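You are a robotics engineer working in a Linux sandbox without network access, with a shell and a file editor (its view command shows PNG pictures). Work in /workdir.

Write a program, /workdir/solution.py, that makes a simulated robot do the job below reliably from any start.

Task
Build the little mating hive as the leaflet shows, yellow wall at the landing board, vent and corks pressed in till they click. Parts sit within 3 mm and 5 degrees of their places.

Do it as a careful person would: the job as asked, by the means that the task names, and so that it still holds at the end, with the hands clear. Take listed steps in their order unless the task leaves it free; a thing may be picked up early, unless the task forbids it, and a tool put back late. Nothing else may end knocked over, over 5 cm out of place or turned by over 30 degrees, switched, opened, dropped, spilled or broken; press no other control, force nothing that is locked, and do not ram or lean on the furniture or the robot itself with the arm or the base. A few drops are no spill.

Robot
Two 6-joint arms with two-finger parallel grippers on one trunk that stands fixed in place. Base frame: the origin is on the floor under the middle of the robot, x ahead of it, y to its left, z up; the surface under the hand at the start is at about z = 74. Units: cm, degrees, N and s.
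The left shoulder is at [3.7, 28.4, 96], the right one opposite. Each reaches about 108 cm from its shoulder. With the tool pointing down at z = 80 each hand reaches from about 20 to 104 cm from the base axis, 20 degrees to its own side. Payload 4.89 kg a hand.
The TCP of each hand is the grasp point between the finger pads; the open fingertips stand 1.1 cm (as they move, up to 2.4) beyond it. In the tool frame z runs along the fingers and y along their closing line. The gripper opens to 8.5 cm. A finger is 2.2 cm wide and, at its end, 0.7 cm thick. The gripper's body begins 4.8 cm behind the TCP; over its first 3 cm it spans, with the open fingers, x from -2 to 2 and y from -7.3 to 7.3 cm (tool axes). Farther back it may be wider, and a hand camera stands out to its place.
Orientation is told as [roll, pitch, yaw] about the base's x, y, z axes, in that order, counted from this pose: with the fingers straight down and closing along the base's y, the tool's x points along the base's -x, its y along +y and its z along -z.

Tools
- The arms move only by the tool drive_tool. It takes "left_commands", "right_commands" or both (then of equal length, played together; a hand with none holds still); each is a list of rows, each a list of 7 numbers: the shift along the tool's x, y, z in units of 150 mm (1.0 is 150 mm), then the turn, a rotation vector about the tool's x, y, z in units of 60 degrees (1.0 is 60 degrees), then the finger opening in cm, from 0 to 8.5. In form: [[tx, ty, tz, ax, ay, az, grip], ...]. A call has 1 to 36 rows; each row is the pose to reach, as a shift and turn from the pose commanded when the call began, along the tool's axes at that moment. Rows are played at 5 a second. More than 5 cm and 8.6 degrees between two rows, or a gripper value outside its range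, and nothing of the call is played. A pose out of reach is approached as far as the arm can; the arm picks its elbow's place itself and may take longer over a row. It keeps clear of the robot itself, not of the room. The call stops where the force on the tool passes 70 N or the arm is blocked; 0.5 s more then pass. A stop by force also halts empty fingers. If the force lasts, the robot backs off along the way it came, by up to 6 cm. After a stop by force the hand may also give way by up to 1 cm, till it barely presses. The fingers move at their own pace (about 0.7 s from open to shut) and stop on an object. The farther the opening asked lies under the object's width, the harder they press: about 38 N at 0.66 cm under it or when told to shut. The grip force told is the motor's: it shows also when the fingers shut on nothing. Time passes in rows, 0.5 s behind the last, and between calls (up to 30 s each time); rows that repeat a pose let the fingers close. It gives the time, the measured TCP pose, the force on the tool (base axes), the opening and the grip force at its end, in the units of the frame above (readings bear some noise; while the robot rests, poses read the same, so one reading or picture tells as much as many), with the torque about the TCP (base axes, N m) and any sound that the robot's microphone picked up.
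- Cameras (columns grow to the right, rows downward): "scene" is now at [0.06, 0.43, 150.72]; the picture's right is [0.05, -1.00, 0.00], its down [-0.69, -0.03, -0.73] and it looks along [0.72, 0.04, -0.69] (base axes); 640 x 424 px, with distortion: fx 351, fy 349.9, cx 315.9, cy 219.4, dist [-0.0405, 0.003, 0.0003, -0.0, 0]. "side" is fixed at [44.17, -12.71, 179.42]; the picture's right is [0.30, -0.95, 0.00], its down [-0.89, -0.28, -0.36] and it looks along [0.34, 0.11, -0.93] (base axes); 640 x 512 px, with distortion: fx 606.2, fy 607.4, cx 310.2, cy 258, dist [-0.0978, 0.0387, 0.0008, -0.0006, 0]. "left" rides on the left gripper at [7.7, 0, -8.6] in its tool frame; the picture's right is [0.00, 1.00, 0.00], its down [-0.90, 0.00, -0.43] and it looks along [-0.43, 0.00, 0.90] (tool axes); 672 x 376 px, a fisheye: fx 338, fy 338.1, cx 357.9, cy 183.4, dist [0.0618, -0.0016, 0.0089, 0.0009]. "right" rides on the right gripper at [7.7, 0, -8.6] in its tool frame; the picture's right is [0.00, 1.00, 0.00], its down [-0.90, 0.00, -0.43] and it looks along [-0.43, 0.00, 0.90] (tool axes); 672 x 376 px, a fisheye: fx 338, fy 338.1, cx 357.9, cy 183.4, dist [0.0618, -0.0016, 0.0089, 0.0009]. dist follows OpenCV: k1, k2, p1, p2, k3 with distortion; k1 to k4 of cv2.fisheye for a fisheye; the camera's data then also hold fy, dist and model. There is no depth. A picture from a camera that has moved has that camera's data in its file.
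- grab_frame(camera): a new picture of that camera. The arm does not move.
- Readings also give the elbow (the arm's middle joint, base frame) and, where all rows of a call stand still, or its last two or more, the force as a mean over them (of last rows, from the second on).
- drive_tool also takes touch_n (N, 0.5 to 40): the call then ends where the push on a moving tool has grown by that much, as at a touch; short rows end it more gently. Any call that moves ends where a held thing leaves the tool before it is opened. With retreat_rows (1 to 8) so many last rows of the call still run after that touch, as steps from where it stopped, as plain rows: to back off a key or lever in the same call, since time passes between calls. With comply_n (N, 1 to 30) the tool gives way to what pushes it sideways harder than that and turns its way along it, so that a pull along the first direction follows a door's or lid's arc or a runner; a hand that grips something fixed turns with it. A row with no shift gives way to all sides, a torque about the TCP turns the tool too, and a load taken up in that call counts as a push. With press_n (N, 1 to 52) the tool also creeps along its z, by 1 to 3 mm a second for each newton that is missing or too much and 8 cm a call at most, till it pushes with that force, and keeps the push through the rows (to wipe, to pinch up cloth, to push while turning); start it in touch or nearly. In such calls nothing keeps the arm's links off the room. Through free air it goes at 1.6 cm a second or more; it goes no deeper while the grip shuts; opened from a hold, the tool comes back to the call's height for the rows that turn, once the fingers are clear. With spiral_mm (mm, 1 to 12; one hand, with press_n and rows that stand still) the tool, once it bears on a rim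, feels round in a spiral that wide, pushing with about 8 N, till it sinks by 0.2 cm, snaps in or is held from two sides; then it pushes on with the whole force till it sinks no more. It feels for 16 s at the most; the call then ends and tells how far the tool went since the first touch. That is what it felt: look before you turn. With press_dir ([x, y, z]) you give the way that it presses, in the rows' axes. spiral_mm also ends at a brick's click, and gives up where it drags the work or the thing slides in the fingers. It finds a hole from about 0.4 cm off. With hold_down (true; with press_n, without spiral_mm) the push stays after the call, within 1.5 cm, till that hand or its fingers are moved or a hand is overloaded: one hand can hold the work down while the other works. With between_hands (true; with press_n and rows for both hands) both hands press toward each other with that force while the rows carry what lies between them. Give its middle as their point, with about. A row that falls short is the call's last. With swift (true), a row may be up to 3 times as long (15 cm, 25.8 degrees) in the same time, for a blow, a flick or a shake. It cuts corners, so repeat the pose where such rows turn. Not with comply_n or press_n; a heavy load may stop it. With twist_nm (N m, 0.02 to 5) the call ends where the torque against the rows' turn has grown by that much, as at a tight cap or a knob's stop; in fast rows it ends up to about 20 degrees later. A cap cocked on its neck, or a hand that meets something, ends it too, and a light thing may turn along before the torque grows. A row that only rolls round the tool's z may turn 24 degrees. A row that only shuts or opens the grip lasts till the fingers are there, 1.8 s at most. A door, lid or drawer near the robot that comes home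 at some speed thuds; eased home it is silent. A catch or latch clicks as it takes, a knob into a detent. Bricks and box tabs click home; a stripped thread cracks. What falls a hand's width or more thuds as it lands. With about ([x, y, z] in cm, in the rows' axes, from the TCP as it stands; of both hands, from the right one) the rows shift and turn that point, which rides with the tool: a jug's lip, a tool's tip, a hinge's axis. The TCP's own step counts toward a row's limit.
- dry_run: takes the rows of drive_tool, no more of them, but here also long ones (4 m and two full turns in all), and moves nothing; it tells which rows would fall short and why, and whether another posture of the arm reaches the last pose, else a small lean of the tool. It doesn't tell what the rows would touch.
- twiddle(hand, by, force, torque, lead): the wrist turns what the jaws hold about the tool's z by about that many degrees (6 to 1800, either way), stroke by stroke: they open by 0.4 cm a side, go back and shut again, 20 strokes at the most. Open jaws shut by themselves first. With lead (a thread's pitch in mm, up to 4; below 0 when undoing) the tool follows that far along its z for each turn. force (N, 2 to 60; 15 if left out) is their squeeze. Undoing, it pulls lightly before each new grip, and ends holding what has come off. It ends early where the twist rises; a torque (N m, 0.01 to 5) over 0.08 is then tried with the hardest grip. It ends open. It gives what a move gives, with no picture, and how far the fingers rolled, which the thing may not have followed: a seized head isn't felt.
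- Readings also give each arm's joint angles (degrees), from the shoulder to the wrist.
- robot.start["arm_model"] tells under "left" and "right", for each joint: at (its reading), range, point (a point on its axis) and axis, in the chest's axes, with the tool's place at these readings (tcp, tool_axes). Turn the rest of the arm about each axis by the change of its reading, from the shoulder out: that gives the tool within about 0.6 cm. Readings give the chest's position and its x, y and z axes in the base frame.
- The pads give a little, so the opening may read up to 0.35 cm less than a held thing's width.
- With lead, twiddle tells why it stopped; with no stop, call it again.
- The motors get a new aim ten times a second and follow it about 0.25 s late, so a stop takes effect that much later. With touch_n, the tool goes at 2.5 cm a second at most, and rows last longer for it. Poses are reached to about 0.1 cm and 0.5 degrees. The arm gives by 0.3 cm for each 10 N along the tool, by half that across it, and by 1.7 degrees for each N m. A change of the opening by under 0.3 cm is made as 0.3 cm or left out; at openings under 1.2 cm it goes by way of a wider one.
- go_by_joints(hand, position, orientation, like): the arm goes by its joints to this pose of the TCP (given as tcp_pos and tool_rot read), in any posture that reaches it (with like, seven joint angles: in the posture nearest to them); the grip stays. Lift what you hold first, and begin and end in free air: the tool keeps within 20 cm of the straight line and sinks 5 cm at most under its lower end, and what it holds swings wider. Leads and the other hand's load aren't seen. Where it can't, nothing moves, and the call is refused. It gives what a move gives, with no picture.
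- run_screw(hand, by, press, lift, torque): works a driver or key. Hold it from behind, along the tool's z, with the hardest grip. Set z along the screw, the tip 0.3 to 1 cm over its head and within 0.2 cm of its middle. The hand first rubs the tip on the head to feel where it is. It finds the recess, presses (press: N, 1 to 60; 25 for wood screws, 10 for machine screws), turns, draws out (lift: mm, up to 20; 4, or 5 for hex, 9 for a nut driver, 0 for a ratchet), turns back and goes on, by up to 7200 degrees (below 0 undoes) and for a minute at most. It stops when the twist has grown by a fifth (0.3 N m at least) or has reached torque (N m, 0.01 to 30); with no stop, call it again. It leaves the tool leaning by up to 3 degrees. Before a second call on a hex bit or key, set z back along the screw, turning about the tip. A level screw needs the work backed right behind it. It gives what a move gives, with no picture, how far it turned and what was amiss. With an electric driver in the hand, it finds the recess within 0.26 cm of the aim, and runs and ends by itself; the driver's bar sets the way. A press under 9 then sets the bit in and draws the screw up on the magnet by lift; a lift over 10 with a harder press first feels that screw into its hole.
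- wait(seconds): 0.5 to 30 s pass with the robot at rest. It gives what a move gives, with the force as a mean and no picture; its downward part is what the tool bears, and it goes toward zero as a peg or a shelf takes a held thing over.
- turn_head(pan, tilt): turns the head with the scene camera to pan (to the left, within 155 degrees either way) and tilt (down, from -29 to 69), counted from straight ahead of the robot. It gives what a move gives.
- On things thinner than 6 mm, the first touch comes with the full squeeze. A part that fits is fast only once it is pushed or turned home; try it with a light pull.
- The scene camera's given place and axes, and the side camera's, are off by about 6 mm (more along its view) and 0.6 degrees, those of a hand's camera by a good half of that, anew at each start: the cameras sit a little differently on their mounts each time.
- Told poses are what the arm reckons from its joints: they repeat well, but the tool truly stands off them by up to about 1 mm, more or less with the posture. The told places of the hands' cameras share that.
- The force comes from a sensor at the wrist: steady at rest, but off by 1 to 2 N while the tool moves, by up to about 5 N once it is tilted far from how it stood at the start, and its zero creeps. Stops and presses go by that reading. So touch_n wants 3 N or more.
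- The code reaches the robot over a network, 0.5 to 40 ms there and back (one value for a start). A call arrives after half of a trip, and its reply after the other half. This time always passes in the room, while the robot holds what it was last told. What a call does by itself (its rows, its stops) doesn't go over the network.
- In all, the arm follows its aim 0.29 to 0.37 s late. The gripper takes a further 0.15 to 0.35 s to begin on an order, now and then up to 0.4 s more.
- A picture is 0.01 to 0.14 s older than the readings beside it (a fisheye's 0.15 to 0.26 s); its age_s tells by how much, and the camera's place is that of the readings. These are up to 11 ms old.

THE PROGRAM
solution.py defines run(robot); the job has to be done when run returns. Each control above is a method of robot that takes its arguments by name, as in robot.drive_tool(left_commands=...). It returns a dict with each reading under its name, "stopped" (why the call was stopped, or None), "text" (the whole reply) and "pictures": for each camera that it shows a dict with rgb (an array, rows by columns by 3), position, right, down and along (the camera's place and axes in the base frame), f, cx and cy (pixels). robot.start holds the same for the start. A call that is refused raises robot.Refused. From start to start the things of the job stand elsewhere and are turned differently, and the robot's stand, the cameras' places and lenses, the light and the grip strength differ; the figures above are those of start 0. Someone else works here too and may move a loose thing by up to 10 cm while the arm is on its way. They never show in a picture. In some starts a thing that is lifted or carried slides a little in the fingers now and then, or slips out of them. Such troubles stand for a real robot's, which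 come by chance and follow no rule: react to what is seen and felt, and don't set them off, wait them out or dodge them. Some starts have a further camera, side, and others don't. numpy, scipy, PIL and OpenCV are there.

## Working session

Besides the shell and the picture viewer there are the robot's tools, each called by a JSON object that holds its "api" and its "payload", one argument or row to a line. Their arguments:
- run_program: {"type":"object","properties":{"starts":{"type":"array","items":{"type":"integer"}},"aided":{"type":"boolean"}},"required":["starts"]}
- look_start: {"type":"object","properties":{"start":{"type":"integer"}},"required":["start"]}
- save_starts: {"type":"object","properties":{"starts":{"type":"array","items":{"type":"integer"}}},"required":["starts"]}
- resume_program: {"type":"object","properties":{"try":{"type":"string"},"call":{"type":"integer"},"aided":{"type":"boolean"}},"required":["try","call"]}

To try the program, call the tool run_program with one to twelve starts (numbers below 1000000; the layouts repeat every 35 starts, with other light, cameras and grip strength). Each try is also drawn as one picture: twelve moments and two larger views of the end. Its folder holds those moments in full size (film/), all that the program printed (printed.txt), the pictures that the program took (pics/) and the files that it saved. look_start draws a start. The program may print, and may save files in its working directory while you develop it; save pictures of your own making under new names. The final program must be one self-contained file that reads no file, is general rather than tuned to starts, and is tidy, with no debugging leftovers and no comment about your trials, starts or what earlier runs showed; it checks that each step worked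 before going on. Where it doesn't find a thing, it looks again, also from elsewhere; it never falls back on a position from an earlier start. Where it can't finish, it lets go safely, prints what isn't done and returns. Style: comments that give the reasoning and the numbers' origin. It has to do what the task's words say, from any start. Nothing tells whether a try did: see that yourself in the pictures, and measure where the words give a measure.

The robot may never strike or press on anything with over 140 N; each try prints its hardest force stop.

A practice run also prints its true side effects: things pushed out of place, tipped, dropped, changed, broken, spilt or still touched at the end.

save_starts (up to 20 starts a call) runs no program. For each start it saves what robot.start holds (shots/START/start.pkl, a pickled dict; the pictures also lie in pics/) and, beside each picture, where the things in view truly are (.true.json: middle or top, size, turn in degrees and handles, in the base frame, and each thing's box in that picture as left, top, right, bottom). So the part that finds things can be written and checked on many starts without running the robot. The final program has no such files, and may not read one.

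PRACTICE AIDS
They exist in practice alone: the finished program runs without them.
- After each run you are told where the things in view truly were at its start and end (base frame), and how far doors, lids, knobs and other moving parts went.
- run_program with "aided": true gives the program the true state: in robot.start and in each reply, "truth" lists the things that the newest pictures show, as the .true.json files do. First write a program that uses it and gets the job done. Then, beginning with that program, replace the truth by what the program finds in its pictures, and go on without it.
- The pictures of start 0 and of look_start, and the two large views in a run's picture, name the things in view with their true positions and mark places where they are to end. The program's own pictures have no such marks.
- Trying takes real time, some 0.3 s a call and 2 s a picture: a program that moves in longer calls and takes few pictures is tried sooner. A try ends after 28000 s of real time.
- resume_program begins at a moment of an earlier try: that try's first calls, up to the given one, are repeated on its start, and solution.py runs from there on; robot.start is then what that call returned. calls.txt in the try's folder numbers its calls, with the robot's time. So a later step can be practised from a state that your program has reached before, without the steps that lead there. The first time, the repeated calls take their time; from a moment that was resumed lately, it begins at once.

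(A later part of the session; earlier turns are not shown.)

```bash
cd /workdir; cat src/50_finding.py src/60_bench.py
```

```text
# ---------------------------------------------------------------- finding things

def pads(arm, gap):
    """The open pads as a part: those of their edges that stand out clearly in the arm's own camera."""
    inner, tip = gap / 2 - 0.045, fingertip(gap) + 0.055
    shape = Shape(mirrored(-1.1, 1.1, inner, inner + 0.69, tip - 3.85, tip, xs=(1,)), spacing=0.15)
    (x, y, z), way = shape.edges[:, 0].T, abs(shape.edges[:, 1]).argmax(1)
    inside = abs(y) < inner + 0.1
    shape.edges = shape.edges[(way == 2) & (z < tip - 0.45) & ((x < 0) == inside)
                              | (way == 0) & (abs(x) < 0.6) & (z > tip - 0.1) & inside
                              | (way == 1) & (x > 0) & (z < tip - 1) & ~inside]
    return Part('pads', np.eye(4), shape, arm)


def slants(image, blur):
    """The direction of the colour change at each pixel as cosine and sine of twice its angle.

    Their length levels off at 1 for clear edges, so that no single strong edge outweighs the rest.
    """
    across, down = (cv2.Sobel(image, cv2.CV_32F, *order, scale=1 / 8) for order in ((1, 0), (0, 1)))
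    parts = cv2.GaussianBlur(np.dstack([dot(across, across) - dot(down, down), 2 * dot(across, down)]), (0, 0), blur)
    return parts / (norm(parts) + 100)[..., None]


def contrasts(view, directions, poses, edges):
    """For each pose of a body, at how many of its edge samples the colour changes right across the edge."""
    relative = inverse(view.camera()) @ poses
    place = edges[:, 0] @ relative[:, :3, :3].transpose(0, 2, 1) + relative[:, None, :3, 3]
    pixel = view.pixels(place)
    tangent = unit(view.pixels(place + 0.01 * edges[:, 1] @ relative[:, :3, :3].transpose(0, 2, 1)) - pixel)
    seen = sample(directions, pixel)
    return -np.sum(seen[..., 0] * (tangent[..., 0] ** 2 - tangent[..., 1] ** 2) + seen[..., 1] * 2 * tangent.prod(-1), 1)


def locate(views, part, spread, scenery, tries=4000):
    """Like fit, for one part that may be farther off than its edges lie apart: tries many poses first."""
    motions = np.random.default_rng(0).uniform(-1, 1, (tries, 6)) @ spread.T
    poses = np.tile(np.eye(4), (len(motions), 1, 1))
    poses[:, :3, :3], poses[:, :3, 3] = Rotation.from_rotvec(motions[:, 3:], degrees=True).as_matrix(), motions[:, :3]
    scores = np.zeros(len(poses))
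    for view in views:
        edges, _ = visible_edges(view, part, scenery(view, part))
        if len(edges):
            stride = 1 + len(edges) * len(views) // 200
            scores += stride * contrasts(view, slants(view.image, 1.5), part.seen_from(view) @ poses, edges[::stride])
    start, results = part.pose, []
    for pose in [np.eye(4), *poses[np.argsort(-scores)[:4]]]:
        part.pose = start @ pose
        fit(views, {part: spread}, scenery, means=[start])
        results.append((part.support, part.hits, part.pose))
    part.support, part.hits, part.pose = max(results, key=lambda result: result[0] * result[1])


def find_mount(arm, views):
    """Finds how the camera sits on its mount from where its own fingers show.

    The fingers stand still in all pictures, so the mean picture shows them against a blur.
    """
    fingers, steps = pads(arm, views[0].gap), np.arange(-1.1, 1.11, 0.1)
    shifts = np.array(list(itertools.product(steps, repeat=3)))
    poses = shifted(np.tile(views[0].tools[arm], (len(shifts), 1, 1)), -shifts @ views[0].told[:3, :3].T)
    arm.mount = np.zeros(6)
    scores = contrasts(views[0], slants(np.mean([view.image for view in views], 0), 1.0), poses, fingers.shape.edges)
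    # A pad has several parallel edges, so the fit starts from a number of good shifts that lie apart.
    results = []
    for _ in range(10):
        start = shifts[scores.argmax()]
        scores[norm(shifts - start) < 0.25] = -np.inf
        arm.mount = np.r_[start, 0, 0, 0]
        fit(views, {fingers: EXACT}, lambda view, part: joined([]), [arm], reaches=(3, 2, 1.5, 1.5))
        results.append((fingers.support, arm.mount))
    fingers.support, arm.mount = max(results, key=lambda result: result[0])
    return fingers


# Ranges of log(red / green) and log(green / blue), both counted from the table's, and of brightness.
COLOURS = {
    'table': ((-0.08, 0.2), (-0.1, 0.2), (40, 145)), 'pale': ((-0.5, -0.07), (-0.5, 0.1), (110, 255)),
    'yellow': ((-0.45, 0.05), (0.18, 2.0), (90, 255)), 'green': ((-1.3, -0.5), (-0.25, 0.4), (30, 255)),
    'blue': ((-1.2, -0.35), (-1.2, -0.5), (30, 255)),
}
PAINT = {'yellow wall': 'yellow', 'excluder': 'green', 'vent': 'blue'}      # all other parts are pale on top
CELL = 0.3                                  # a chart's cell


def hues(image):
    return -np.diff(np.log(image + 8), axis=-1)


def find_cast(views):
    """The table's hue in a camera: it is the brown that fills most of a picture from above."""
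    pixels = np.vstack([view.image[::4, ::4].reshape(-1, 3) for view in views])
    brown = ((hues(pixels) > 0.15) & (hues(pixels) < 0.7)).all(1) & (pixels.mean(1) < 140)
    return np.median(hues(pixels[brown]), 0)


def likeness(image, colour, cast):
    """1 where a pixel has the colour, fading to 0 just outside its ranges."""
    values = *np.moveaxis(hues(image) - cast, -1, 0), image.mean(-1)
    beyond = [np.maximum(low - value, value - high) / soft
              for value, (low, high), soft in zip(values, COLOURS[colour], (0.06, 0.15, 30))]
    return np.clip(1 - np.max(beyond, 0), 0, 1)


class Chart:
    """What some views show on level planes.  What truly lies in a plane shows alike in all of them."""

    def __init__(self, views, low, high, covers):
        self.views = views
        self.cells = np.stack(np.meshgrid(*(np.arange(a, b, CELL) for a, b in zip(low, high))), -1)
        self.depth_maps = [view.depth_map(covers(view)) for view in views]
        self.layers = {}

    def projections(self, height):
        """Each view's picture laid onto the plane, with a weight that prefers near, steep views."""
        points = np.dstack([self.cells, np.full(self.cells.shape[:2], height)])
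        for view, depth_map in zip(self.views, self.depth_maps):
            pixels, sight = view.project(points), view.camera()[:3, 3] - points
            clear = view.inside(pixels) & (sample(depth_map, pixels, cv2.INTER_NEAREST) > norm(sight) - 0.4)
            weight = clear * np.clip(unit(sight)[..., 2] * 25 / norm(sight), 0, 1) ** 2
            yield view, sample(cv2.GaussianBlur(view.image, (0, 0), 0.8), pixels), weight.astype(np.float32)

    def layer(self, height, colour):
        """Edge directions (two channels) and the colour's likeness in one plane."""
        key = round(height, 1), colour
        if key not in self.layers:
            total, weights = 0, 0.02
            for view, image, weight in self.projections(height):
                total = total + np.dstack([slants(image, 0.6), likeness(image, colour, view.arm.cast)]) * weight[..., None]
                weights = weights + weight
            self.layers[key] = np.ascontiguousarray(np.moveaxis(total, -1, 0) / weights, np.float32)
        return self.layers[key]

    def candidates(self, shape, colour, rest):
        """Scores and poses at which a shape's upper faces fit, best first.  rest is its pose at x = y = yaw = 0."""
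        place = carry(rest, shape.edges[:, 0])
        along, one, other = (shape.edges[:, k] @ rest[:3, :3].T for k in (1, 2, 3))
        upper = np.nonzero((np.maximum(one[:, 2], other[:, 2]) > 0.9)
                           & ~hidden(np.array([0, 0, 1e3]), place + 0.07 * (one + other), solids(rest, shape.opaque)))[0]
        upper = upper[np.unique(np.linspace(0, len(upper) - 1, 70).astype(int))]
        place, along, outward = place[upper], along[upper], (one + other)[upper]
        radius, place[:, 2] = norm(place[:, :2]).max(), place[:, 2].round(1)
        border = int((radius + 2) / CELL) + 2
        layers = {z: np.pad(self.layer(z, tint), ((0, 0), (border, border), (border, border)))
                  for z, tint in [(z, colour) for z in np.unique(place[:, 2])] + [(TABLE, 'table')]}
        rows, columns = self.cells.shape[:2]

        def window(point, channel):
            column, row = np.round(point[:2] / CELL).astype(int) + border
            return layers[point[2].round(1)][channel, row:row + rows, column:column + columns]

        # Much looks like a small part; the true one has the table round it.
        ring = [carry(frame(z=TABLE, yaw=angle), [radius + 1.5, 0, 0]) for angle in range(0, 360, 20)]
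        apart = 0.3 + 0.7 * np.mean([window(point, 2) for point in ring], 0) if radius < 4 else 1
        found = []
        # Neighbouring yaws move the part's far end by two cells; a round part needs one yaw.
        yaws = 1 if shape.round and rest[2, 2] > 0.9 else max(72, int(np.pi * radius / CELL))
        for yaw in np.linspace(0, 360, yaws, endpoint=False):
            turn = frame(yaw=yaw)
            edge, tint = np.zeros((2, rows, columns), np.float32)
            for point, way, out in zip(carry(turn, place), carry(turn, along), carry(turn, outward)):
                cv2.scaleAdd(window(point, 0), way[1] ** 2 - way[0] ** 2, edge, edge)
                cv2.scaleAdd(window(point, 1), -2 * way[0] * way[1], edge, edge)
                tint += window(point - out * [0.25, 0.25, 0], 2)
            score = apart * edge * tint / len(place) ** 2
            peaks = np.argwhere((score == cv2.dilate(score, np.ones((5, 5)))) & (score > 0.4 * score.max()) & (score > 0.03))
            found += [(score[row, column], *self.cells[row, column], yaw) for row, column in peaks]
        tried = []
        for score, x, y, yaw in sorted(found, reverse=True)[:3000]:
            if all(np.hypot(x - a, y - b) > 1.5 or abs(wrap(yaw - c)) > 25 for a, b, c in tried):
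                tried.append((x, y, yaw))
                yield score, frame(x, y, 0, yaw) @ rest


# ---------------------------------------------------------------- what stands on the table

# The leaflet's parts, those first that are hardest to mistake for another.
BILL = ['roof', 'floor', 'crown board', 'feeder', 'yellow wall', 'excluder', *['frame'] * 4, 'white wall',
        'end wall', 'end wall', 'gate', 'vent', 'cork', 'cork']
AREA = (45, -70), (112, 85)                 # the part of the room that the hands can work in


def rest_pose(name):
    return frame(z=TABLE - (RACKS[name][0][0][2] if name in RACKS else 0))


def resting_poses(name):
    """The ways in which a part may come to rest on the bare table."""
    return [frame(z=TABLE)]


class Bench:
    """The parts, their racks and whatever else is in the way."""

    def __init__(self):
        self.parts, self.racks = [], {}
        self.foreign = joined([])
        self.margins = np.full((1, 1), np.inf)      # how far each cell of the area lies inside the table's edge

    def named(self, *names):
        return [part for part in self.parts if part.name in names]

    def nearest(self, name, pose):
        return min(self.named(name), key=lambda part: norm(part.pose[:3, 3] - pose[:3, 3]), default=None)

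    def standing(self, but=(), core=False):
        """The solids of the racks and of the parts that no hand holds."""
        return joined([solids(part.pose, part.shape.opaque if core else part.shape.boxes)
                       for part in self.parts if not part.arm and part not in but] + list(self.racks.values()))

    def obstacles(self, but=()):
        top = solids(np.eye(4), [[[*AREA[0], TABLE - 5], [*AREA[1], TABLE]]])
        return joined([self.standing(but), self.foreign, top])

    def covers(self, view, but=()):
        return joined([view.hands] + [solids(part.seen_from(view), part.shape.opaque)
                                      for part in self.parts if part.arm and part not in but])

    def scenery(self, view, part):
        """What may hide a part in a view."""
        if part.name == 'pads':
            return joined([])
        return joined([self.covers(view, [part]), self.standing([part], core=True)])

    def chart(self, views, area=AREA, but=()):
        return Chart(views, *area, lambda view: joined([self.covers(view), self.standing(but, core=True)]))

    def find(self, name, shape, chart, rest, but=()):
        """The best place for such a part that no known part takes, or None if nothing looks like it."""
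        taken = self.standing(but, core=True)

        def scenery(view, part):
            rack = solids(part.pose, RACKS[name] if rest[2, 2] > 0.9 and rest[2, 3] > TABLE else [])
            return joined([self.covers(view), taken, rack])

        vacant = (found for found in chart.candidates(shape, PAINT.get(name, 'pale'), rest)
                  if self.room(found[1][:2, 3]) > 1 and clearance(solids(found[1], shape.opaque), taken) > -0.3)
        merits = {}
        for score, pose in itertools.islice(vacant, 16):
            part = Part(name, pose, shape)
            fit(chart.views, {part: STANDING}, scenery)
            LOG.append('%d/%d/%d'%(100*score,100*part.support,part.hits))
            # Half of a long wall's upper edges are those of its notches, which show little contrast.
            if score * part.support > (0.1 if name in ('yellow wall', 'white wall') else 0.22):
                merits[part] = score * part.support * part.hits ** 0.5
        best = max(merits, key=merits.get, default=None)
        if best:
            locate(chart.views, best, STANDING, scenery)
        return best if best and best.support > 0.4 else None

    def missing(self):
        return [name for index, name in enumerate(BILL) if BILL[:index].count(name) >= len(self.named(name))]

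    def take_stock(self, views, fingers):
        """Finds the parts that are still missing, and fits all parts and the cameras' mounts together.

        Large parts come first: they tell the mounts' turn and what is hidden, which sharpens the chart for the rest.
        """
        for wanted in (BILL[:4], BILL[:13], BILL):
            chart = self.chart(views)
            for name in filter(wanted.__contains__, self.missing()):
                LOG.append('\n'+name)
                part = self.find(name, SHAPES[name], chart, rest_pose(name))
                if part:
                    self.parts.append(part)
                    if name in RACKS:
                        self.racks[part] = solids(part.pose, RACKS[name])
            doubts = {**{part: STANDING for part in self.parts}, **{part: EXACT for part in fingers}}
            fit(views, doubts, self.scenery, [part.arm for part in fingers], reaches=(5, 3, 2, 1.5, 1.5))
            for part in self.parts:
                part.pose = part.home = frame(*part.pose[:2, 3], yaw=heading(part.pose)) @ rest_pose(part.name)
            self.map_table(self.chart(views))

    def map_table(self, chart):
        """Maps the table, and what stands on it that is no known part."""
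        votes, sights = 0, 0
        for view, image, weight in chart.projections(TABLE):
            votes, sights = votes + weight * likeness(image, 'table', view.arm.cast), sights + weight
        seen, share = sights > 0.02, votes / (sights + 1e-6)
        # The table is the convex outline of the largest patch that the views agree on and of the parts.
        agreed = cv2.morphologyEx(np.uint8(seen & (share > 0.6)), cv2.MORPH_OPEN, np.ones((5, 5)))
        patch = max(cv2.findContours(agreed, cv2.RETR_EXTERNAL, cv2.CHAIN_APPROX_SIMPLE)[0], key=cv2.contourArea)[:, 0]
        outline = np.vstack([patch, *[(part.pose[:2, 3] - AREA[0]) / CELL for part in self.parts]])
        table = cv2.fillConvexPoly(np.zeros_like(agreed), cv2.convexHull(outline.astype(np.int32)), 1)
        self.margins = cv2.distanceTransform(table, cv2.DIST_L2, 5) * CELL
        strange = cv2.morphologyEx(np.uint8(seen & (share < 0.15) & (self.margins > 1.5)), cv2.MORPH_OPEN, np.ones((5, 5)))
        # Each foreign thing counts as twice as tall as it is wide, up to the leaflets' 28 cm, in strips 3 cm wide.
        count, labels, stats, _ = cv2.connectedComponentsWithStats(strange)
        blocks = []
        for label, row in itertools.product(range(1, count), range(0, len(labels), 10)):
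            cells = chart.cells[row:row + 10][labels[row:row + 10] == label]
            height = min(28, 2 * CELL * np.sqrt(stats[label, cv2.CC_STAT_AREA]))
            if len(cells):
                blocks.append([[*cells.min(0), TABLE], [*cells.max(0), TABLE + height]])
        self.foreign = solids(np.eye(4), blocks)

    def room(self, points):
        """How far points lie inside the table's edge."""
        cell = np.clip((np.asarray(points)[..., :2] - AREA[0]) / CELL, 0, np.array(self.margins.shape[::-1]) - 1).astype(int)
        return self.margins[cell[..., 1], cell[..., 0]]
```

```bash
cd /workdir; cat src/70_planning.py
```

```text
# ---------------------------------------------------------------- planning

SIDES = ('left', 'right')
PARKED = {'left': tool(38, 54, 108), 'right': tool(38, -54, 108)}

# How each part is held: its width there, the opening on the way in and on letting go, the lowest
# height that the pads may reach, and the places (x, y) and tool yaws to choose from.  The depths
# follow from the room beside the part in its rack and in the hive.
ACROSS, ALONG, ANY = (0, 180), (90, -90), range(0, 360, 30)
HOLDS = {
    'floor': (2.25, 4.4, 4.4, 11.35, [(x, y) for x in (-10.475, 10.475) for y in (-5.675, 5.675)], ALONG),
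    'vent': (1.6, 3.8, 3.0, 1.0, [(0, 0)], ANY),
    'end wall': (1.0, 3.0, 2.6, 6.4, [(0, 0), (-2, 0), (2, 0)], ACROSS),
    'yellow wall': (1.0, 3.0, 2.6, 6.4, [(0, 0), (-3.5, 0), (3.5, 0)], ACROSS),
    'white wall': (1.0, 3.0, 2.6, 6.4, [(0, 0), (-3.5, 0), (3.5, 0)], ACROSS),
    'gate': (5.4, 7.0, 6.2, 3.7, [(0, 0)], ALONG),
    'feeder': (1.0, 2.4, 1.8, 8.2, [(0, 0)], ACROSS),
    'excluder': (0.6, 2.8, 1.3, 8.35, [(0, 0), (-2, 0), (2, 0)], ACROSS),
    'frame': (1.7, 2.6, 2.1, 7.4, [(0, 0), (-2, 0), (2, 0)], ACROSS),
    'crown board': (1.6, 3.8, 3.0, 0.85, [(0, 0), (0, -2.5), (0, 2.5)], ALONG),
    'cork': (3.0, 5.2, 4.2, 0.72, [(0, 0)], ANY),
    'roof': (1.7, 3.9, 3.2, 3.95, [(0, 0), (-2, 0), (2, 0)], ACROSS),
}
# Where the fingers have no room at the very end, a part that is guided by then is let go a little early.
DROPS = {'frame': (0, 0.25, 0.5), 'excluder': (0, 0.25, 0.5), 'gate': (0, 0.6, 1.2, 1.8)}


class Grip:
    """A way to hold a part: the tool's pose in the part's frame, and the openings that go with it."""

    def __init__(self, pose, width, opening, release, cost):
        self.pose, self.width, self.opening, self.release, self.cost = pose, width, opening, release, cost


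@functools.cache
def grips(name, fine=False):
    """All ways to hold a part.  A tilt about the closing line lengthens the reach, but upright is best."""
    width, opening, release, lowest, places, yaws = HOLDS[name]
    tilts = (17,) if name == 'gate' else range(-45, 46, 3 if fine else 15)
    # The posts stand over a wall's ends by 0.5 cm; the hand keeps another 0.6 off them for feeling its way in.
    half = SHAPES[name].high[0]
    posts = mirrored(half - 1.1, half + 1.5, -1.2, 1.2, 0, POST_TOP - DECK, ys=(1,)) if name.endswith('wall') else []
    found = []
    for (x, y), yaw, tilt in itertools.product(places, range(0, 360, 5) if fine and yaws is ANY else yaws, tilts):
        tips = tool(x, y, lowest + 1.1 * abs(np.sin(np.radians(tilt))), yaw, tilt)
        if name == 'gate':
            # No finger fits between gate and wall: the pads take its edges, flush with its inner face.
            tips = tips @ frame(x=1.1 - 0.13)
        pose = tips @ frame(z=-fingertip(width))
        body = np.array(hand_boxes(opening)[2:])
        if clearance(solids(pose, body), solids(np.eye(4), [*SHAPES[name].boxes, *posts])) > 0.02:
            off_middle = 0 if name == 'floor' else np.hypot(x, y)
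            found.append(Grip(pose, width, opening, release, (tilt / 20) ** 2 + 0.3 * off_middle))
    return found


def turns(name):
    """The turns about the vertical that leave a part the same."""
    yaws = ANY if SHAPES[name].round else (0,) if name in ('floor', 'yellow wall', 'white wall') else ACROSS
    return np.array([frame(yaw=yaw) for yaw in yaws])


def strain(side, poses, height):
    """A cost for reaching poses and the ones so much higher: 0 when easy, infinite when out of reach."""
    spare = np.minimum(spare_reach(side, poses), spare_reach(side, raised(poses, height)))
    return np.where(spare > 0, np.maximum(0, 1 - spare / 5), np.inf)


def lift_for(part):
    """How far a part has to rise straight up to be out of its rack."""
    return max(3.0, RACKS[part.name][0][1][2] + 1.3) if part.name in RACKS else 3.0


def hover_for(name, seat):
    """How far over its seat a part is lined up."""
    return ENTRIES[name][0] + 1.6 - seat[2, 3]


def hand_room(side, pose, gap, obstacles, height):
    """The least room round a hand that comes straight down to a pose from so much higher."""
    return min(clearance(arm_solids(side, raised(pose, step), gap), obstacles) for step in np.linspace(0, height, 4))


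class Plan:
    """Which arm takes a part how, and where the part ends."""

    def __init__(self, side, grip, turn, drop, cost):
        self.side, self.grip, self.turn, self.drop, self.cost = side, grip, turn, drop, cost


def takings(part, obstacles):
    """The arms and grips with which a part can be taken where it stands, with their costs.

    At the end of the reach or in a tight corner, only a grip between the usual ones may fit.
    """
    options = []
    for choice in (grips(part.name), grips(part.name, fine=True)):
        poses = part.pose @ np.array([grip.pose for grip in choice])
        for side in SIDES:
            for grip, pose, cost in zip(choice, poses, strain(side, poses, max(lift_for(part), 5.0))):
                room = hand_room(side, pose, grip.opening, obstacles, 6.0) if cost < np.inf else 0
                if room > 0.08:
                    options.append((grip.cost + cost + max(0, 0.5 - room), side, grip))
        if options:
            break
    return options


def plans(part, target, hover, obstacles):
    """Ways to bring a part to a target, the best first."""
    variants, ranked = turns(part.name), []
    for cost, side, grip in takings(part, obstacles):
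        ends = target @ variants @ grip.pose
        swing = 1 - ends[:, :3, 1] @ (part.pose @ grip.pose)[:3, 1]
        costs = cost + strain(side, ends, hover + 1) + 0.1 * swing + abs(posture(side, ends)[1]) / 600
        ranked += [(total, side, grip, turn) for total, turn in zip(costs, variants) if total < np.inf]
    ranked.sort(key=lambda option: option[0])
    for batch in range(0, len(ranked), 60):
        found = []
        for cost, side, grip, turn in ranked[batch:batch + 60]:
            for drop in DROPS.get(part.name, (0,)):
                room = hand_room(side, raised(target @ turn @ grip.pose, drop), grip.release, obstacles, hover)
                if room > 0.06:
                    found.append(Plan(side, grip, turn, drop, cost + max(0, 0.5 - room)))
                    break
        yield from sorted(found, key=lambda plan: plan.cost)


def route(side, start, goal, gap, load, obstacles, margin=1.3):
    """Rows from one pose to another that keep the hand and its load (solids in the tool frame) clear, or None.

    The way leads straight up, across and straight down; the longer ones rise higher and pull in
    toward the shoulder, where the arm has more room to turn.
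    """
    def room(pose):
        carried = np.hstack([carry(pose, load[:, :3]), load[:, 3:6], (load[:, 6:].reshape(-1, 3) @ pose[:3, :3].T).reshape(-1, 9)])
        return clearance(joined([arm_solids(side, pose, gap), carried]), obstacles, margin + 0.1)

    def corners(pose, height, pull):
        rises = [rise for rise in np.linspace(0, height - pose[2, 3], 12) if spare_reach(side, raised(pose, rise)) > 0]
        inward = unit(SHOULDER[:2] * [1, 1 if side == 'left' else -1] - pose[:2, 3])
        return [pose, raised(pose, max(rises, default=0)), shifted(pose, [*(pull * inward), height - pose[2, 3]])]

    @functools.cache
    def passable(first, second, need):
        poses = np.array(line(side, np.reshape(first, (4, 4)), np.reshape(second, (4, 4)), 2.0))
        return spare_reach(side, poses).min() > -0.2 and all(room(pose) > need for pose in poses)

    needs = [min(margin, room(start) - 0.1), margin, margin, margin, min(margin, room(goal) - 0.1)]
    pulls = (0, 7, 16, 28)
    for rise, one, other in sorted(itertools.product((0, 2, 4, 7, 10, 14, 19), pulls, pulls),
                                   key=lambda way: 2 * way[0] + way[1] + way[2]):
        height = max(start[2, 3], goal[2, 3]) + rise
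        points = corners(start, height, one) + corners(goal, height, other)[::-1]
        legs = [(first, second, need) for first, second, need in zip(points, points[1:], needs)
                if norm(between(first, second)) > 1e-3]
        if all(passable(tuple(first.ravel()), tuple(second.ravel()), need) for first, second, need in legs):
            return [pose for first, second, _ in legs for pose in line(side, first, second, 4.0) + [second]]
    return None


def best_plan(part, target, hover, obstacles):
    """The best way to bring a part to a target for which there is also a free route, or None."""
    for plan in itertools.islice(plans(part, target, hover, obstacles), 12):
        start = raised(part.pose @ plan.grip.pose, lift_for(part))
        goal = raised(target @ plan.turn @ plan.grip.pose, hover)
        if route(plan.side, start, goal, plan.grip.width, solids(inverse(plan.grip.pose), part.shape.boxes), obstacles):
            return plan
    return None


def target_for(name, seat, hive):
    """Where a part is brought to.  The gate keeps a little off the wall, which it would scrape on its way down."""
    return hive.pose @ frame(y=-0.7 if name == 'gate' else 0) @ seat


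def footprint(rows):
    """Points 1 cm apart over the outlines of some solids, seen from above."""
    outlines = []
    for row in rows:
        ticks = [np.linspace(-half, half, int(2 * half) + 2) for half in row[3:6]]
        outlines.append(row[:3] + np.stack(np.meshgrid(*ticks), -1).reshape(-1, 3) @ row[6:].reshape(3, 3))
    return np.unique(np.vstack([np.zeros((0, 3)), *outlines])[:, :2].round(1), axis=0)


def distances(poses, shape, rows):
    """For each of many standing poses of a shape, how far it keeps from some solids, seen from above."""
    if not len(rows):
        return np.full(len(poses), np.inf)
    own = footprint(solids(np.eye(4), shape.boxes))
    points = own @ poses[:, :2, :2].transpose(0, 2, 1) + poses[:, None, :2, 3]
    return KDTree(footprint(rows)).query(points, distance_upper_bound=20)[0].min(1)


MOVABLE = ('vent', 'cork', 'feeder')        # small things that may be set aside and stand safely anywhere
ELBOW_ROOM = 4.0                            # so far a small thing must stand from others for the hand to take it


def workable(bench, site, in_way, steps):
    """Goes through the steps in thought, with the floor at a site: can every part be brought to it?"""
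    if not all(takings(part, bench.obstacles([part])) for part in in_way):
        return False
    trial, hive = copy.copy(bench), Part('floor', site, bench.named('floor')[0].shape)
    trial.parts = [part for part in bench.parts if part.name != 'floor' and part not in in_way] + [hive]
    for name, seat in steps:
        part = trial.nearest(name, site @ seat)
        if part:
            obstacles = trial.obstacles([part, *trial.named(*MOVABLE)])
            if not (takings(part, obstacles) if name in MOVABLE else
                    best_plan(part, target_for(name, seat, hive), hover_for(name, seat), obstacles)):
                return False
            trial.parts.remove(part)
        hive.shape = hive.shape.plus(SHAPES[name], seat)
    return True


def building_sites(bench, steps):
    """Places for the floor from which every part can be reached, best first, each with the parts in its way.

    The racks lie within the right arm's reach and the covers within the left one's, and the floor
    mostly stands too far out for both; so it is moved to where the two arms' reaches overlap.
    """
    floor = bench.named('floor')[0]
    sites = np.array([floor.pose] + [frame(x, y, TABLE, yaw) for yaw in (-90, -80, -100, 0, 90, 180)
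                                     for x in np.arange(55, 90, 1.0) for y in np.arange(-40, 40, 1.5)])
    plate = np.array([[x, y, 0, 1] for x in (-11.6, 11.6) for y in (-6.8, 6.8)])
    edge = bench.room((sites @ plate.T).transpose(0, 2, 1)).min(1)
    sites, edge = sites[edge > 0.9], edge[edge > 0.9]
    loose = bench.named(*MOVABLE)
    apart = distances(sites, floor.shape, joined([bench.standing([floor, *loose]), bench.foreign]))
    # The hand is 15 cm wide where it takes the gate by its edges.
    usable = (apart > 1.0) & (distances(sites, floor.shape, joined([part.solids() for part in bench.named('gate')])) > 5.5)
    sites, cost = sites[usable], (np.maximum(0, 2.5 - edge) + np.maximum(0, 2.5 - apart))[usable] / 2
    in_way = np.array([distances(sites, floor.shape, part.solids()) < ELBOW_ROOM for part in loose]).reshape(len(loose), -1)
    cost += 1.5 * in_way.sum(0)

    def easiest(options, targets, hover):
        return np.min([np.full(len(sites), np.inf)] + [(cost + strain(side, ends @ grip.pose, hover + 1))
                                                       for cost, side, grip in options for ends in targets], 0)

    moved = norm(sites[:, :2, 3] - floor.pose[:2, 3]) + abs(wrap(heading(sites) - heading(floor.pose))) / 5
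    cost += np.where(moved > 0, 1 + moved / 40 + easiest(takings(floor, bench.obstacles([floor])), [sites], 10), 0)
    built = floor.shape
    options = {part: takings(part, bench.obstacles([part, floor, *loose])) for part in bench.parts if part is not floor}
    for name, seat in steps:
        hive, hover = solids(np.eye(4), built.boxes), hover_for(name, seat)

        @functools.cache
        def fitting(grip):
            return [seat @ turn for turn in turns(name)[::3 if SHAPES[name].round else 1]
                    if clearance(solids(raised(seat @ turn @ grip.pose, max(DROPS.get(name, (0,)))), hand_boxes(grip.release)), hive) > 0.06]

        for part in bench.named(name):
            best = np.min([np.full(len(sites), np.inf)] + [easiest([option], [sites @ end for end in fitting(option[2])], hover)
                                                           for option in options[part]], 0)
            # A small thing can be passed from one arm to the other by way of the table.
            cost += (np.minimum(best, 3) if name in MOVABLE else best) / len(bench.named(name))
        built = built.plus(SHAPES[name], seat)
    for _ in range(40):
        if not np.isfinite(cost).any():
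            return
        site, blocking = sites[cost.argmin()], [part for part, blocks in zip(loose, in_way[:, cost.argmin()]) if blocks]
        if workable(bench, site, blocking, steps):
            yield site, blocking
        cost[norm(sites[:, :2, 3] - site[:2, 3]) + abs(wrap(heading(sites) - heading(site))) / 5 < 2.2] = np.inf


def spare_places(bench, part, keep_clear=joined([]), sides=SIDES):
    """Free places on the table to set a part down, best first: near, roomy and in reach of the given arms."""
    places = np.array([frame(x, y, TABLE, yaw) for yaw in ((0,) if part.shape.round else (0, 90, 180, -90))
                       for x in np.arange(55, 92, 1.5) for y in np.arange(-60, 70, 1.5)])
    corners = np.array([[x, y, 0, 1] for x, y in itertools.product(*zip(part.shape.low[:2], part.shape.high[:2]))])
    places = places[bench.room((places @ corners.T).transpose(0, 2, 1)).min(1) > 2]
    apart = distances(places, part.shape, joined([bench.standing([part]), bench.foreign, keep_clear]))
    cost = norm(places[:, :2, 3] - part.home[:2, 3]) / 30 + np.where(apart > ELBOW_ROOM - 1, np.maximum(0, 7 - apart), np.inf)
    strains = np.array([strain(side, places @ tool(0, 0, part.shape.high[2] + 2), 6) for side in sides])
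    cost += strains.min(0) + 2 * np.minimum(strains.max(0), 1.5)
    return places[np.argsort(cost)[:np.isfinite(cost).sum()]]
```

```bash
cd /workdir; sed -n 1,290p src/80_job.py
```

```text
# ---------------------------------------------------------------- the job

# Where the hand cameras look from (x, y, tool yaw, tilt): first over the whole table from 42 cm up,
# then, if a part is still missing, from the sides into the gaps between the tall parts.
OUTLOOKS = {'left': [(56, 22, 0, 5), (70, 22, 0, 12), (70, 52, 0, 12), (56, 52, 0, 5)],
            'right': [(56, -8, 0, 5), (70, -8, 0, 12), (70, -38, 0, 12), (56, -38, 0, 5)]}
SIDE_LOOKS = {'left': [(80, 45, -70, 5), (78, 22, -50, 10), (78, 30, 50, 10)],
              'right': [(80, -42, 70, 5), (78, -20, 50, 10), (78, -30, -50, 10)]}
NEARBY = 0.6, 0.6, 0.06, 0.1, 0.1           # how far a standing thing may be off its last measure, but for its yaw
GUIDES = {'gate': ['yellow wall'], 'excluder': ['yellow wall', 'white wall'], 'frame': ['yellow wall', 'white wall']}
SNAP_FITS = 'vent', 'cork'
SNAP_FORCE = 50                             # push fits take up to 45 N
# The steps by which an end that bears is slid across its slot: as wide as the slots' play, to 3 mm either way.
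PROBES = 0.1 * np.diff([0, 1, -1, -2, 0, 2, 3, 1, -1, -3, -1, 1, 0])


def level(pose, height):
    return frame(*pose[:2, 3], height, heading(pose))


class Builder:
    def __init__(self, robot):
        self.robot = robot
        self.arms = {side: Arm(robot, side) for side in SIDES}
        self.bench = Bench()
        self.hive, self.built = None, 0
        self.astray = []                    # parts that are not where they were thought to be

    # ------------------------------------------------------------ moving about

    def held(self, arm):
        return next((part for part in self.bench.parts if part.arm is arm), None)

    def other(self, arm):
        return self.arms['left' if arm.side == 'right' else 'right']

    def way(self, arm, goal, gap):
        other, load = self.other(arm), self.held(arm)
        obstacles = [self.bench.obstacles(), arm_solids(other.side, other.aim, other.gap)]
        obstacles += [solids(other.aim @ part.pose, part.shape.boxes) for part in self.bench.parts if part.arm is other]
        return route(arm.side, arm.aim, goal, gap, load.solids() if load else joined([]), joined(obstacles))

    def travel(self, arm, goal, opening=None):
        gap = max(arm.gap, opening or 0)
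        for _ in range(4):                  # the fingers open only where they have room
            if gap > arm.gap + 0.3 and clearance(arm_solids(arm.side, arm.aim, gap), self.bench.obstacles()) < 0.5:
                arm.rise(2.5)
        rows = self.way(arm, goal, gap)
        if rows is None:
            raise Trouble('no free way for the %s arm' % arm.side)
        arm.sweep(rows or [goal], opening)

    def park(self, arm):
        if norm(between(arm.aim, PARKED[arm.side])) > 1:
            self.travel(arm, PARKED[arm.side])

    def use(self, side):
        """Gives the table to one arm."""
        self.park(self.other(self.arms[side]))
        return self.arms[side]

    # ------------------------------------------------------------ looking

    def look(self, arm):
        return View(arm, self.robot.grab_frame(camera=arm.side)['pictures'][arm.side], self.arms.values())

    def watch(self, arm):
        """Brings the other hand's camera beside the held part, as the holding hand sees a wall only edge on.

        Gives the arms that can now take a picture of the part, the holding one first.
        """
        part, other, sign = self.held(arm), self.other(arm), 1 if arm.side == 'left' else -1
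        pose = arm.aim @ part.pose
        middle = carry(pose, (part.shape.low + part.shape.high) / 2)
        outward = unit(middle[:2] - SHOULDER[:2] * [1, sign])
        swept = joined([arm_solids(arm.side, raised(arm.aim, height), arm.gap) for height in (5, 0, -7, -14)])
        spots = []
        for yaw, distance in itertools.product(range(-120, 121, 15), (30, 36, 42)):
            eye = carry(frame(*middle, yaw), distance * np.array([-0.88, 0, 0.47]))
            spot = tool(*eye, yaw, 30) @ frame(*-EYE)
            # The spot has to lie well to one side of the holding arm, and out of that hand's way up and down.
            if (sign * (eye - middle)[:2] @ [outward[1], -outward[0]] > 18 and spare_reach(other.side, spot) > 1
                    and clearance(arm_solids(other.side, spot, 8.5), swept, 5) > 4):
                face_on = min(0.65, abs(pose[:3, 1] @ unit(eye - middle)))
                spots.append((distance / 100 + abs(yaw - 40 * sign) / 300 - face_on, spot))
        for _, spot in sorted(spots, key=lambda option: option[0])[:5]:
            if self.way(other, spot, 8.5) is not None:
                self.travel(other, spot, 8.5)
                return [arm, other]
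        return [arm]

    def look_from(self, outlooks):
        views = []
        for side, spots in outlooks.items():
            for x, y, yaw, tilt in spots:
                arm, pose = self.use(side), tool(x, y, TABLE + 42, yaw, tilt) @ frame(*-EYE)
                if spare_reach(side, pose) > 0 and self.way(arm, pose, 8.5) is not None:
                    self.travel(arm, pose, 8.5)
                    views.append(self.look(arm))
        return views

    def look_round(self, point):
        """Views of one place from several sides, by the arm that stands nearer to it."""
        side = 'left' if point[1] > 0 else 'right'
        # With a tilt of 5 degrees the camera looks at what lies 24 cm ahead of it.
        spots = [(*carry(frame(*point, yaw=yaw), [-ahead, 0, 0])[:2], yaw, 5)
                 for yaw, ahead in ((0, 30), (-45, 20), (45, 20), (0, 10))]
        return self.look_from({side: spots})

    def survey(self):
        self.bench = Bench()
        views, fingers = self.look_from(OUTLOOKS), []
        for arm in self.arms.values():
            own = [view for view in views if view.arm is arm]
            if not own:
                raise Trouble('the %s arm cannot look over the table' % arm.side)
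            arm.cast = find_cast(own)
            fingers.append(find_mount(arm, own))
        self.bench.take_stock(views, fingers)
        if self.bench.missing():
            self.bench.take_stock(views + self.look_from(SIDE_LOOKS), fingers)
        if self.bench.missing():
            raise Trouble('not found: ' + ', '.join(self.bench.missing()))
        self.hive = self.bench.named('floor')[0]
        TRACE('surveyed', self)

    def sight(self, views, part, spread=None):
        """Corrects a standing part's pose by pictures.  False if it doesn't show there; then the pose stays.

        A wide search finds some edges anywhere, so it has to find more of them than a fit on the spot.
        """
        before = part.pose
        part.pose = level(before, before[2, 3])
        locate(views, part, doubt(*NEARBY, 0.1 if part.shape.round else 3) if spread is None else spread, self.bench.scenery)
        TRACE('sight', self, views, part, before)
        seen = part.support > (0.3 if norm(between(before, part.pose)[:2]) < 0.3 else 0.42)
        part.pose = level(part.pose, before[2, 3]) if seen else before
        return seen

    def confirm(self, views, part, spread=None):
        if not self.sight(views, part, spread):
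            self.astray.append(part)
            raise Trouble('the %s is not where it should be' % part.name)

    def look_at_hive(self, arms, covered):
        """Measures the hive with the first arm's camera, unless the roof covers it, and makes the second picture agree."""
        views = [self.look(arm) for arm in arms]
        if views[covered:]:
            self.confirm([views[covered]], self.hive)
            fit(views[1:], {self.hive: EXACT}, self.bench.scenery, views[1:])
            TRACE('agree', self, [view.mount for view in views[1:]], self.hive.support)
        return views

    def refind(self, part, views, area):
        """Looks for a part in the hive, in its rack and on the table.  True if it shows."""
        places = [self.hive.pose @ STEPS[self.built][1]] if self.built < len(STEPS) and STEPS[self.built][0] == part.name else []
        places += [part.home] if part.name in RACKS else []
        found = []
        for place in places:
            there = Part(part.name, place)
            fit(views, {there: doubt(0.2, 0.1, 0.03, 0.3, 0.3, 0.5)}, self.bench.scenery, reaches=(4, 2.5, 1.5))
            TRACE('tried', self, part.name, place[:3, 3], there.support, there.hits)
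            there.pose = level(there.pose, place[2, 3])
            found += [there] if there.support > 0.4 else []
        chart = self.bench.chart(views, area)
        for rest in resting_poses(part.name):
            there = self.bench.find(part.name, part.shape, chart, rest)
            TRACE('found', self, part.name, rest[2], there and (there.pose[:3, 3], there.support, there.hits))
            found += [there] if there else []
        if found:
            part.pose = max(found, key=lambda there: there.support * there.hits ** 0.5).pose
        return bool(found)

    def search(self, part):
        """Finds a part that was moved or has fallen: round its last place first, then all over the table."""
        if part in self.bench.parts:
            self.bench.parts.remove(part)
        point = part.pose[:2, 3]
        views = self.look_round(point)
        TRACE('views', self, views, part)
        reach = 13 + norm(part.shape.high[:2])
        if not (views and self.refind(part, views, (np.maximum(point - reach, AREA[0]), np.minimum(point + reach, AREA[1])))
                or self.refind(part, views + self.look_from(OUTLOOKS), AREA)):
            raise Trouble('cannot find the ' + part.name)
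        self.bench.parts.append(part)
        self.astray.remove(part)

    def recheck(self):
        """After a trouble of unknown cause: looks whether everything still stands where it stood."""
        views = self.look_from(OUTLOOKS)
        for part in list(self.bench.parts):
            if part.name not in RACKS and not self.sight(views, part):
                self.bench.parts.remove(part)
                self.refind(part, views, AREA)
                self.bench.parts.append(part)
        self.bench.map_table(self.bench.chart(views))

    # ------------------------------------------------------------ taking a part

    def plan(self, part, target, hover, but=()):
        return best_plan(part, target, hover, self.bench.obstacles([part, *but]))

    def take(self, part, plan):
        """Takes a part as planned and lifts it clear."""
        arm, grip = self.use(plan.side), plan.grip
        TRACE('plan', self, part, plan)
        self.travel(arm, raised(part.pose @ grip.pose, 5), grip.opening)
        for _ in range(2):
            self.confirm([self.look(arm)], part)
            pose = part.pose @ grip.pose
            arm.line_up(raised(pose, 5))
            if arm.move(pose, step=0.5, touch_n=4):
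                if arm.grasp(grip.width):
                    part.arm, part.grip, part.home, part.pose = arm, grip, part.pose, inverse(grip.pose)
                    arm.rise(lift_for(part))
                    return arm
                arm.release(grip.opening)
            arm.rise(pose[2, 3] + 5 - arm.aim[2, 3])
        self.astray.append(part)
        raise Trouble('could not take the ' + part.name)

    def check_hold(self, views, part):
        """Measures how the part lies between the pads.  It slides and turns mostly in their plane.

        A wide search finds some edges anywhere, so it is believed only if it explains the pictures clearly better.
        """
        pads_plane, before = inverse(part.pose), part.pose

        def scenery(view, _):
            return self.bench.scenery(view, part)

        fit(views, {part: doubt(0.15, 0.03, 0.1, 0.15, 0.6, 0.15, about=pads_plane)}, scenery)
        TRACE('sight', self, views, part, before)
        for sunk, sizes, tries in ((0, (0.6, 0.03, 1.0, 0.15, 6, 0.15), 4000), (1.5, (1.2, 0.1, 1.8, 3, 22, 2), 30000)):
            guess = Part(part.name, before @ frame(z=-sunk), part.shape, part.arm)
            locate(views, guess, doubt(*sizes, about=pads_plane), scenery, tries)
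            TRACE('slid', self, guess.support, between(before, guess.pose), _truth(part.name, guess.seen_from(views[0])))
            if guess.support > max(1.12 * part.support, 0.3):
                part.pose, part.support = guess.pose, guess.support
            if part.support > 0.55:
                break

    # ------------------------------------------------------------ setting a part down

    def lower(self, arm, goal):
        """Goes straight down to the goal, slowly at the end.  Gives the height over it at which the hand was stopped."""
        rows, height = [], arm.aim[2, 3] - goal[2, 3]
        while height > -0.6:
            height -= 0.12 if height < 1.2 else 0.4
            rows.append(raised(goal, height))
        arm.play(rows, touch_n=3)
        arm.aim = raised(goal, arm.aim[2, 3] - goal[2, 3])
        return arm.pose[2, 3] - goal[2, 3]

    def feel_in(self, arm, seat, entries, drop=0):
        """Lowers the held part into its seat, or to the drop's height over it.  True if it got there.

        The slots have no lead-in and half a millimetre of play, and a long part turns between the pads
        under 3 N at its end.  So at the entries it goes down in small steps and reads the force at rest.
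        Where it bears, the torque tells on which end; that end is slid to and fro across its slot
        and drawn off the slot's far side, until the push is gone.
        """
        part = self.held(arm)
        half, inward = part.shape.high[0], -1 if part.name == 'roof' else 1
        levels, end = [*entries, 0], drop or -0.6
        height = (arm.aim @ part.pose)[2, 3] - seat[2, 3]
        along, across, tries, wary = 0.0, np.zeros(2), np.zeros(2, int), 0

        def pose(over):
            return seat @ frame(along, across.mean(), over, np.degrees((across[1] - across[0]) / (2 * half))) @ inverse(part.pose)

        def load():
            arm.move(pose(height), rest=5)
            return np.r_[arm.force @ seat[:3, :3], 100 * arm.torque @ seat[:3, :3]]

        free = load()
        while height > end:
            clear_to = max([entry + 0.4 for entry in levels if entry - 0.5 < height] + [end])
            if height - clear_to > 0.2 and wary <= 0:
                # Once both ends are well in their slots, only friction can hold the part back.
                depth = min([entry - height for entry in levels if entry > height], default=-1)
                clear_to = max(clear_to, height - 2.2) if 0 < depth < 2.5 else clear_to
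                if arm.move(pose(clear_to), step=0.4, touch_n=3 if depth < 2.5 else 10):
                    height = clear_to
                else:
                    height, wary = (arm.pose @ part.pose)[2, 3] - seat[2, 3], 4
                    TRACE('touched', self, height)
                continue
```

```bash
cd /workdir; sed -n 290,540p src/80_job.py
```

```text
                continue
            height, wary = height - 0.15, wary - 1
            while (felt := load() - free)[2] > max(1.6, 14 / half):
                spot = (((arm.pose @ part.pose)[2, 3] - arm.pose[2, 3]) * felt[0] - felt[4]) / felt[2] / half
                TRACE('bears', self, height, felt, spot, along, across)
                if height < max(0.5, drop + 0.15):
                    return True
                ends = np.array([spot < 0.3, spot > -0.3])
                if tries[ends].max() == len(PROBES):
                    return False
                across[ends] += PROBES[tries[ends].max()]
                tries[ends] = tries[ends].max() + 1
                if height > levels[0] - 2.5:
                    along = np.clip(along + inward * 0.05 * (int(ends[0]) - int(ends[1])), -0.45, 0.45)
                wary = 4
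        return drop > 0

    def press_in(self, arm, goal):
        """Lowers a round part into its hole and presses it home.  True if it got into the hole."""
        arm.heard.clear()
        down = (goal[:3, :3].T @ [0, 0, -1]).tolist()
        # The plug is 0.6 cm long, and the catch takes 0.2 cm before its end.
        if self.lower(arm, goal) > 0.4:
            arm.play([arm.aim] * 3, press_n=12, press_dir=down, spiral_mm=5)
        TRACE('lowered', self, arm.pose[2, 3] - goal[2, 3])
        if arm.pose[2, 3] - goal[2, 3] > 0.45 and 'snap' not in arm.heard:
            return False
        arm.play([arm.aim] * 12, press_n=SNAP_FORCE, press_dir=down)
        TRACE('pressed', self, arm.pose[2, 3] - goal[2, 3], arm.force, arm.heard)
        return True

    def press_on(self, part):
        """Presses on top of a part with the shut fingers.  True if it clicks."""
        _, side, grip = min(takings(part, self.bench.obstacles([part])), key=lambda option: option[0], default=(0, None, None))
        if not side:
            raise Trouble('cannot reach the %s to press it' % part.name)
        # A tilted hand presses with the lower edge of its fingertips.
        arm, pose = self.use(side), part.pose @ grip.pose
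        pose[:3, 3] = carry(part.pose, [0, 0, part.shape.high[2]])
        pose = pose @ frame(x=np.sign(pose[2, 0].round(1)) * 1.0, z=-fingertip(0))
        self.travel(arm, raised(pose, 3), 0)
        arm.heard.clear()
        self.lower(arm, pose)
        arm.play([arm.aim] * 15, press_n=SNAP_FORCE + 2, press_dir=(pose[:3, :3].T @ [0, 0, -1]).tolist())
        arm.rise(5)
        return 'snap' in arm.heard

    def let_go(self, arm, place):
        part = self.held(arm)
        arm.release(part.grip.release)
        part.arm, part.pose = None, level(arm.pose @ part.pose, place[2, 3])
        arm.rise(5)

    def put(self, arm, place):
        """Sets the held part on the table, or into its rack."""
        part = self.held(arm)
        entry = RACKS[part.name][0][1][2] if part.name in RACKS and place[2, 3] > TABLE + 0.2 else 0
        self.travel(arm, raised(place, max(3, entry + 1.6)) @ inverse(part.pose))
        self.check_hold([self.look(each) for each in self.watch(arm)], part)
        goal = place @ inverse(part.pose)
        arm.line_up(raised(goal, max(3, entry + 1.6)))
        if not (self.feel_in(arm, place, [entry]) if entry else self.lower(arm, goal) < 0.8):
            arm.rise(3)
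            raise Trouble('cannot set the %s down' % part.name)
        self.let_go(arm, place)
        self.confirm([self.look(arm)], part)

    def shift(self, part, places):
        """Moves a part to the first of some free places on the table to which it can be brought."""
        for place in places:
            plan = self.plan(part, place, 3.0)
            if plan:
                return self.put(self.take(part, plan), place @ plan.turn)
        raise Trouble('no room to move the %s to' % part.name)

    def clear_way(self, part, target, hover):
        """Sets aside the small things that keep the hand from bringing a part to a target."""
        loose = [other for other in self.bench.named(*MOVABLE) if other is not part]
        plan = None if self.plan(part, target, hover) else self.plan(part, target, hover, loose)
        if plan:
            needed = joined([solids(target, part.shape.boxes)] + [arm_solids(plan.side, pose @ plan.grip.pose, plan.grip.opening)
                                                                  for pose in (part.pose, target @ plan.turn)])
            for other in loose:
                if clearance(other.solids(), needed) < 1.5:
                    self.shift(other, spare_places(self.bench, other, needed[needed[:, 2] < TABLE + 20])[:60:4])

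    # ------------------------------------------------------------ building

    def site_floor(self):
        """Step 1: sets the floor down where every part can be brought to it."""
        for site, in_way in building_sites(self.bench, STEPS[self.built:]):
            TRACE('site', self, site, in_way)
            stays = np.allclose(site, self.hive.pose)
            if stays or self.plan(self.hive, site, 3.0, self.bench.named(*MOVABLE)):
                plate = solids(site, self.hive.shape.boxes)
                for part in in_way:
                    self.shift(part, spare_places(self.bench, part, plate)[:60:4])
                if not stays:
                    self.clear_way(self.hive, site, 3.0)
                    self.shift(self.hive, [site])
                return
        raise Trouble('no place for the hive within reach')

    def seat_pose(self, views, name, seat):
        """Where the seat is now.  Notches and rails go with their walls, which have 1 mm of play lengthwise."""
        slides = []
        for guide in GUIDES.get(name, []):
            nominal = self.hive.pose @ dict(STEPS)[guide]
            wall = Part(guide, nominal)
            fit(views, {wall: doubt(0.1, 0.03, 0.02, 0.1, 0.05, 0.1)}, self.bench.scenery, reaches=(3, 2, 1.5))
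            slides.append(between(nominal, wall.pose)[:2])
        if not slides:
            return self.hive.pose @ seat
        skew = np.degrees((slides[0][0] - slides[-1][0]) / 11.4)
        return self.hive.pose @ shifted(seat, [*np.mean(slides, 0), 0]) @ frame(yaw=skew)

    def off_seat(self, part, seat):
        """How far a part is from a seat, as a share of the allowed 5 degrees and 3 mm (with 0.5 mm for the measure's error)."""
        errors = [between(self.hive.pose @ seat @ turn, part.pose) for turn in turns(part.name)]
        return min(max(norm(error[:3]) / 0.35, norm(error[3:5 if part.shape.round else 6]) / 5) for error in errors)

    def bring(self, part, seat):
        """Takes a part for its seat.  If no arm reaches both, the part or else the hive is moved first."""
        target, hover = target_for(part.name, seat, self.hive), hover_for(part.name, seat)

        def onward(place):
            return any(plans(Part(part.name, place), target, hover, self.bench.obstacles([part])))

        self.clear_way(part, target, hover)
        plan = self.plan(part, target, hover)
        if not plan:
            if part.name in MOVABLE:
                self.shift(part, filter(onward, spare_places(self.bench, part)[:200:4]))
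            else:
                self.site_floor()
            target = target_for(part.name, seat, self.hive)
            self.clear_way(part, target, hover)
            plan = self.plan(part, target, hover)
        if not plan:
            raise Trouble('no grip reaches both the %s and its place' % part.name)
        return self.take(part, plan), plan, raised(target @ plan.turn, hover)

    def insert(self, part, seat):
        arm, plan, over = self.bring(part, seat)
        hover = hover_for(part.name, seat)
        for _ in range(3):
            self.travel(arm, over @ inverse(part.pose))
            lookers = self.watch(arm)
            views = self.look_at_hive(lookers, part.name == 'roof')
            self.check_hold(views, part)
            if norm(between(inverse(plan.grip.pose), part.pose)[3:]) > 7:
                raise Trouble('the %s has turned in the fingers' % part.name)
            place = self.seat_pose(views, part.name, seat) @ plan.turn
            goal = place @ inverse(part.pose)
            arm.line_up(raised(goal, hover))
            if (self.press_in(arm, goal) if part.name in SNAP_FITS else
                    self.feel_in(arm, place, [entry - seat[2, 3] for entry in ENTRIES[part.name]], plan.drop)):
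                break
            arm.rise(goal[2, 3] + hover - arm.aim[2, 3])
        else:
            raise Trouble('the %s does not go in' % part.name)
        part.clicked = 'snap' in arm.heard
        self.let_go(arm, place)
        views = self.look_at_hive(lookers, part.name == 'roof')
        if part.name in SNAP_FITS and part.clicked:
            part.pose = self.hive.pose @ seat
        else:
            part.pose = self.hive.pose @ seat @ plan.turn
            self.confirm(views, part, doubt(0.4, 0.15, 0.03, 0.3, 0.3, 1))

    def build_in(self):
        """Does the leaflet's next step."""
        name, seat = STEPS[self.built]
        part = self.bench.nearest(name, self.hive.pose @ seat)
        if self.off_seat(part, seat) > 1:
            self.insert(part, seat)
        TRACE('off seat', self, self.off_seat(part, seat))
        if self.off_seat(part, seat) > 1:
            raise Trouble('the %s sits off its place' % name)
        if name in SNAP_FITS and not part.clicked and not self.press_on(part):
            raise Trouble('the %s does not click' % name)
        self.bench.parts.remove(part)
        self.hive.shape = self.hive.shape.plus(part.shape, seat)
        self.built += 1

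    # ------------------------------------------------------------ after a trouble

    def empty_hands(self):
        """Puts back what a hand still holds: where it came from or, failing that, on the table."""
        for arm in self.arms.values():
            part = self.held(arm)
            if part and arm.holding:
                try:
                    self.put(arm, part.home)
                except Trouble:
                    places = (place for place in spare_places(self.bench, part, sides=[arm.side])[:60:4]
                              if self.way(arm, raised(place, 3) @ inverse(part.pose), arm.gap))
                    if not arm.holding or (place := next(places, None)) is None:
                        raise
                    self.put(arm, place)
            elif part:
                part.arm, part.pose = None, arm.pose @ part.pose
                self.bench.parts.remove(part)
                self.astray.append(part)

    def persist(self, step):
        """Does a step.  After a trouble it frees the hands, finds out how things stand and tries again."""
        for attempt in range(5):
            try:
                if attempt and self.hive:
                    self.empty_hands()
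                    if not self.astray:
                        self.recheck()
                    for part in list(self.astray):
                        self.search(part)
                return step()
            except Trouble as trouble:
                print(trouble)
                TRACE('TROUBLE', self, trouble)
        raise Trouble('gave up')

    def finish(self):
        self.empty_hands()
        for arm in self.arms.values():
            self.park(arm)

    def build(self):
        if not self.hive:
            self.persist(self.survey)
            self.persist(self.site_floor)
        while self.built < len(STEPS):
            TRACE('step', self, self.built, STEPS[self.built][0])
            self.persist(self.build_in)


def run(robot):
    builder = Builder(robot)
    try:
        builder.build()
    except Trouble:
        print('Not built in:', ', '.join(name for name, _ in STEPS[builder.built:]))
    for _ in range(3):
        try:
            return builder.finish()
        except Trouble as trouble:
            print(trouble)
```

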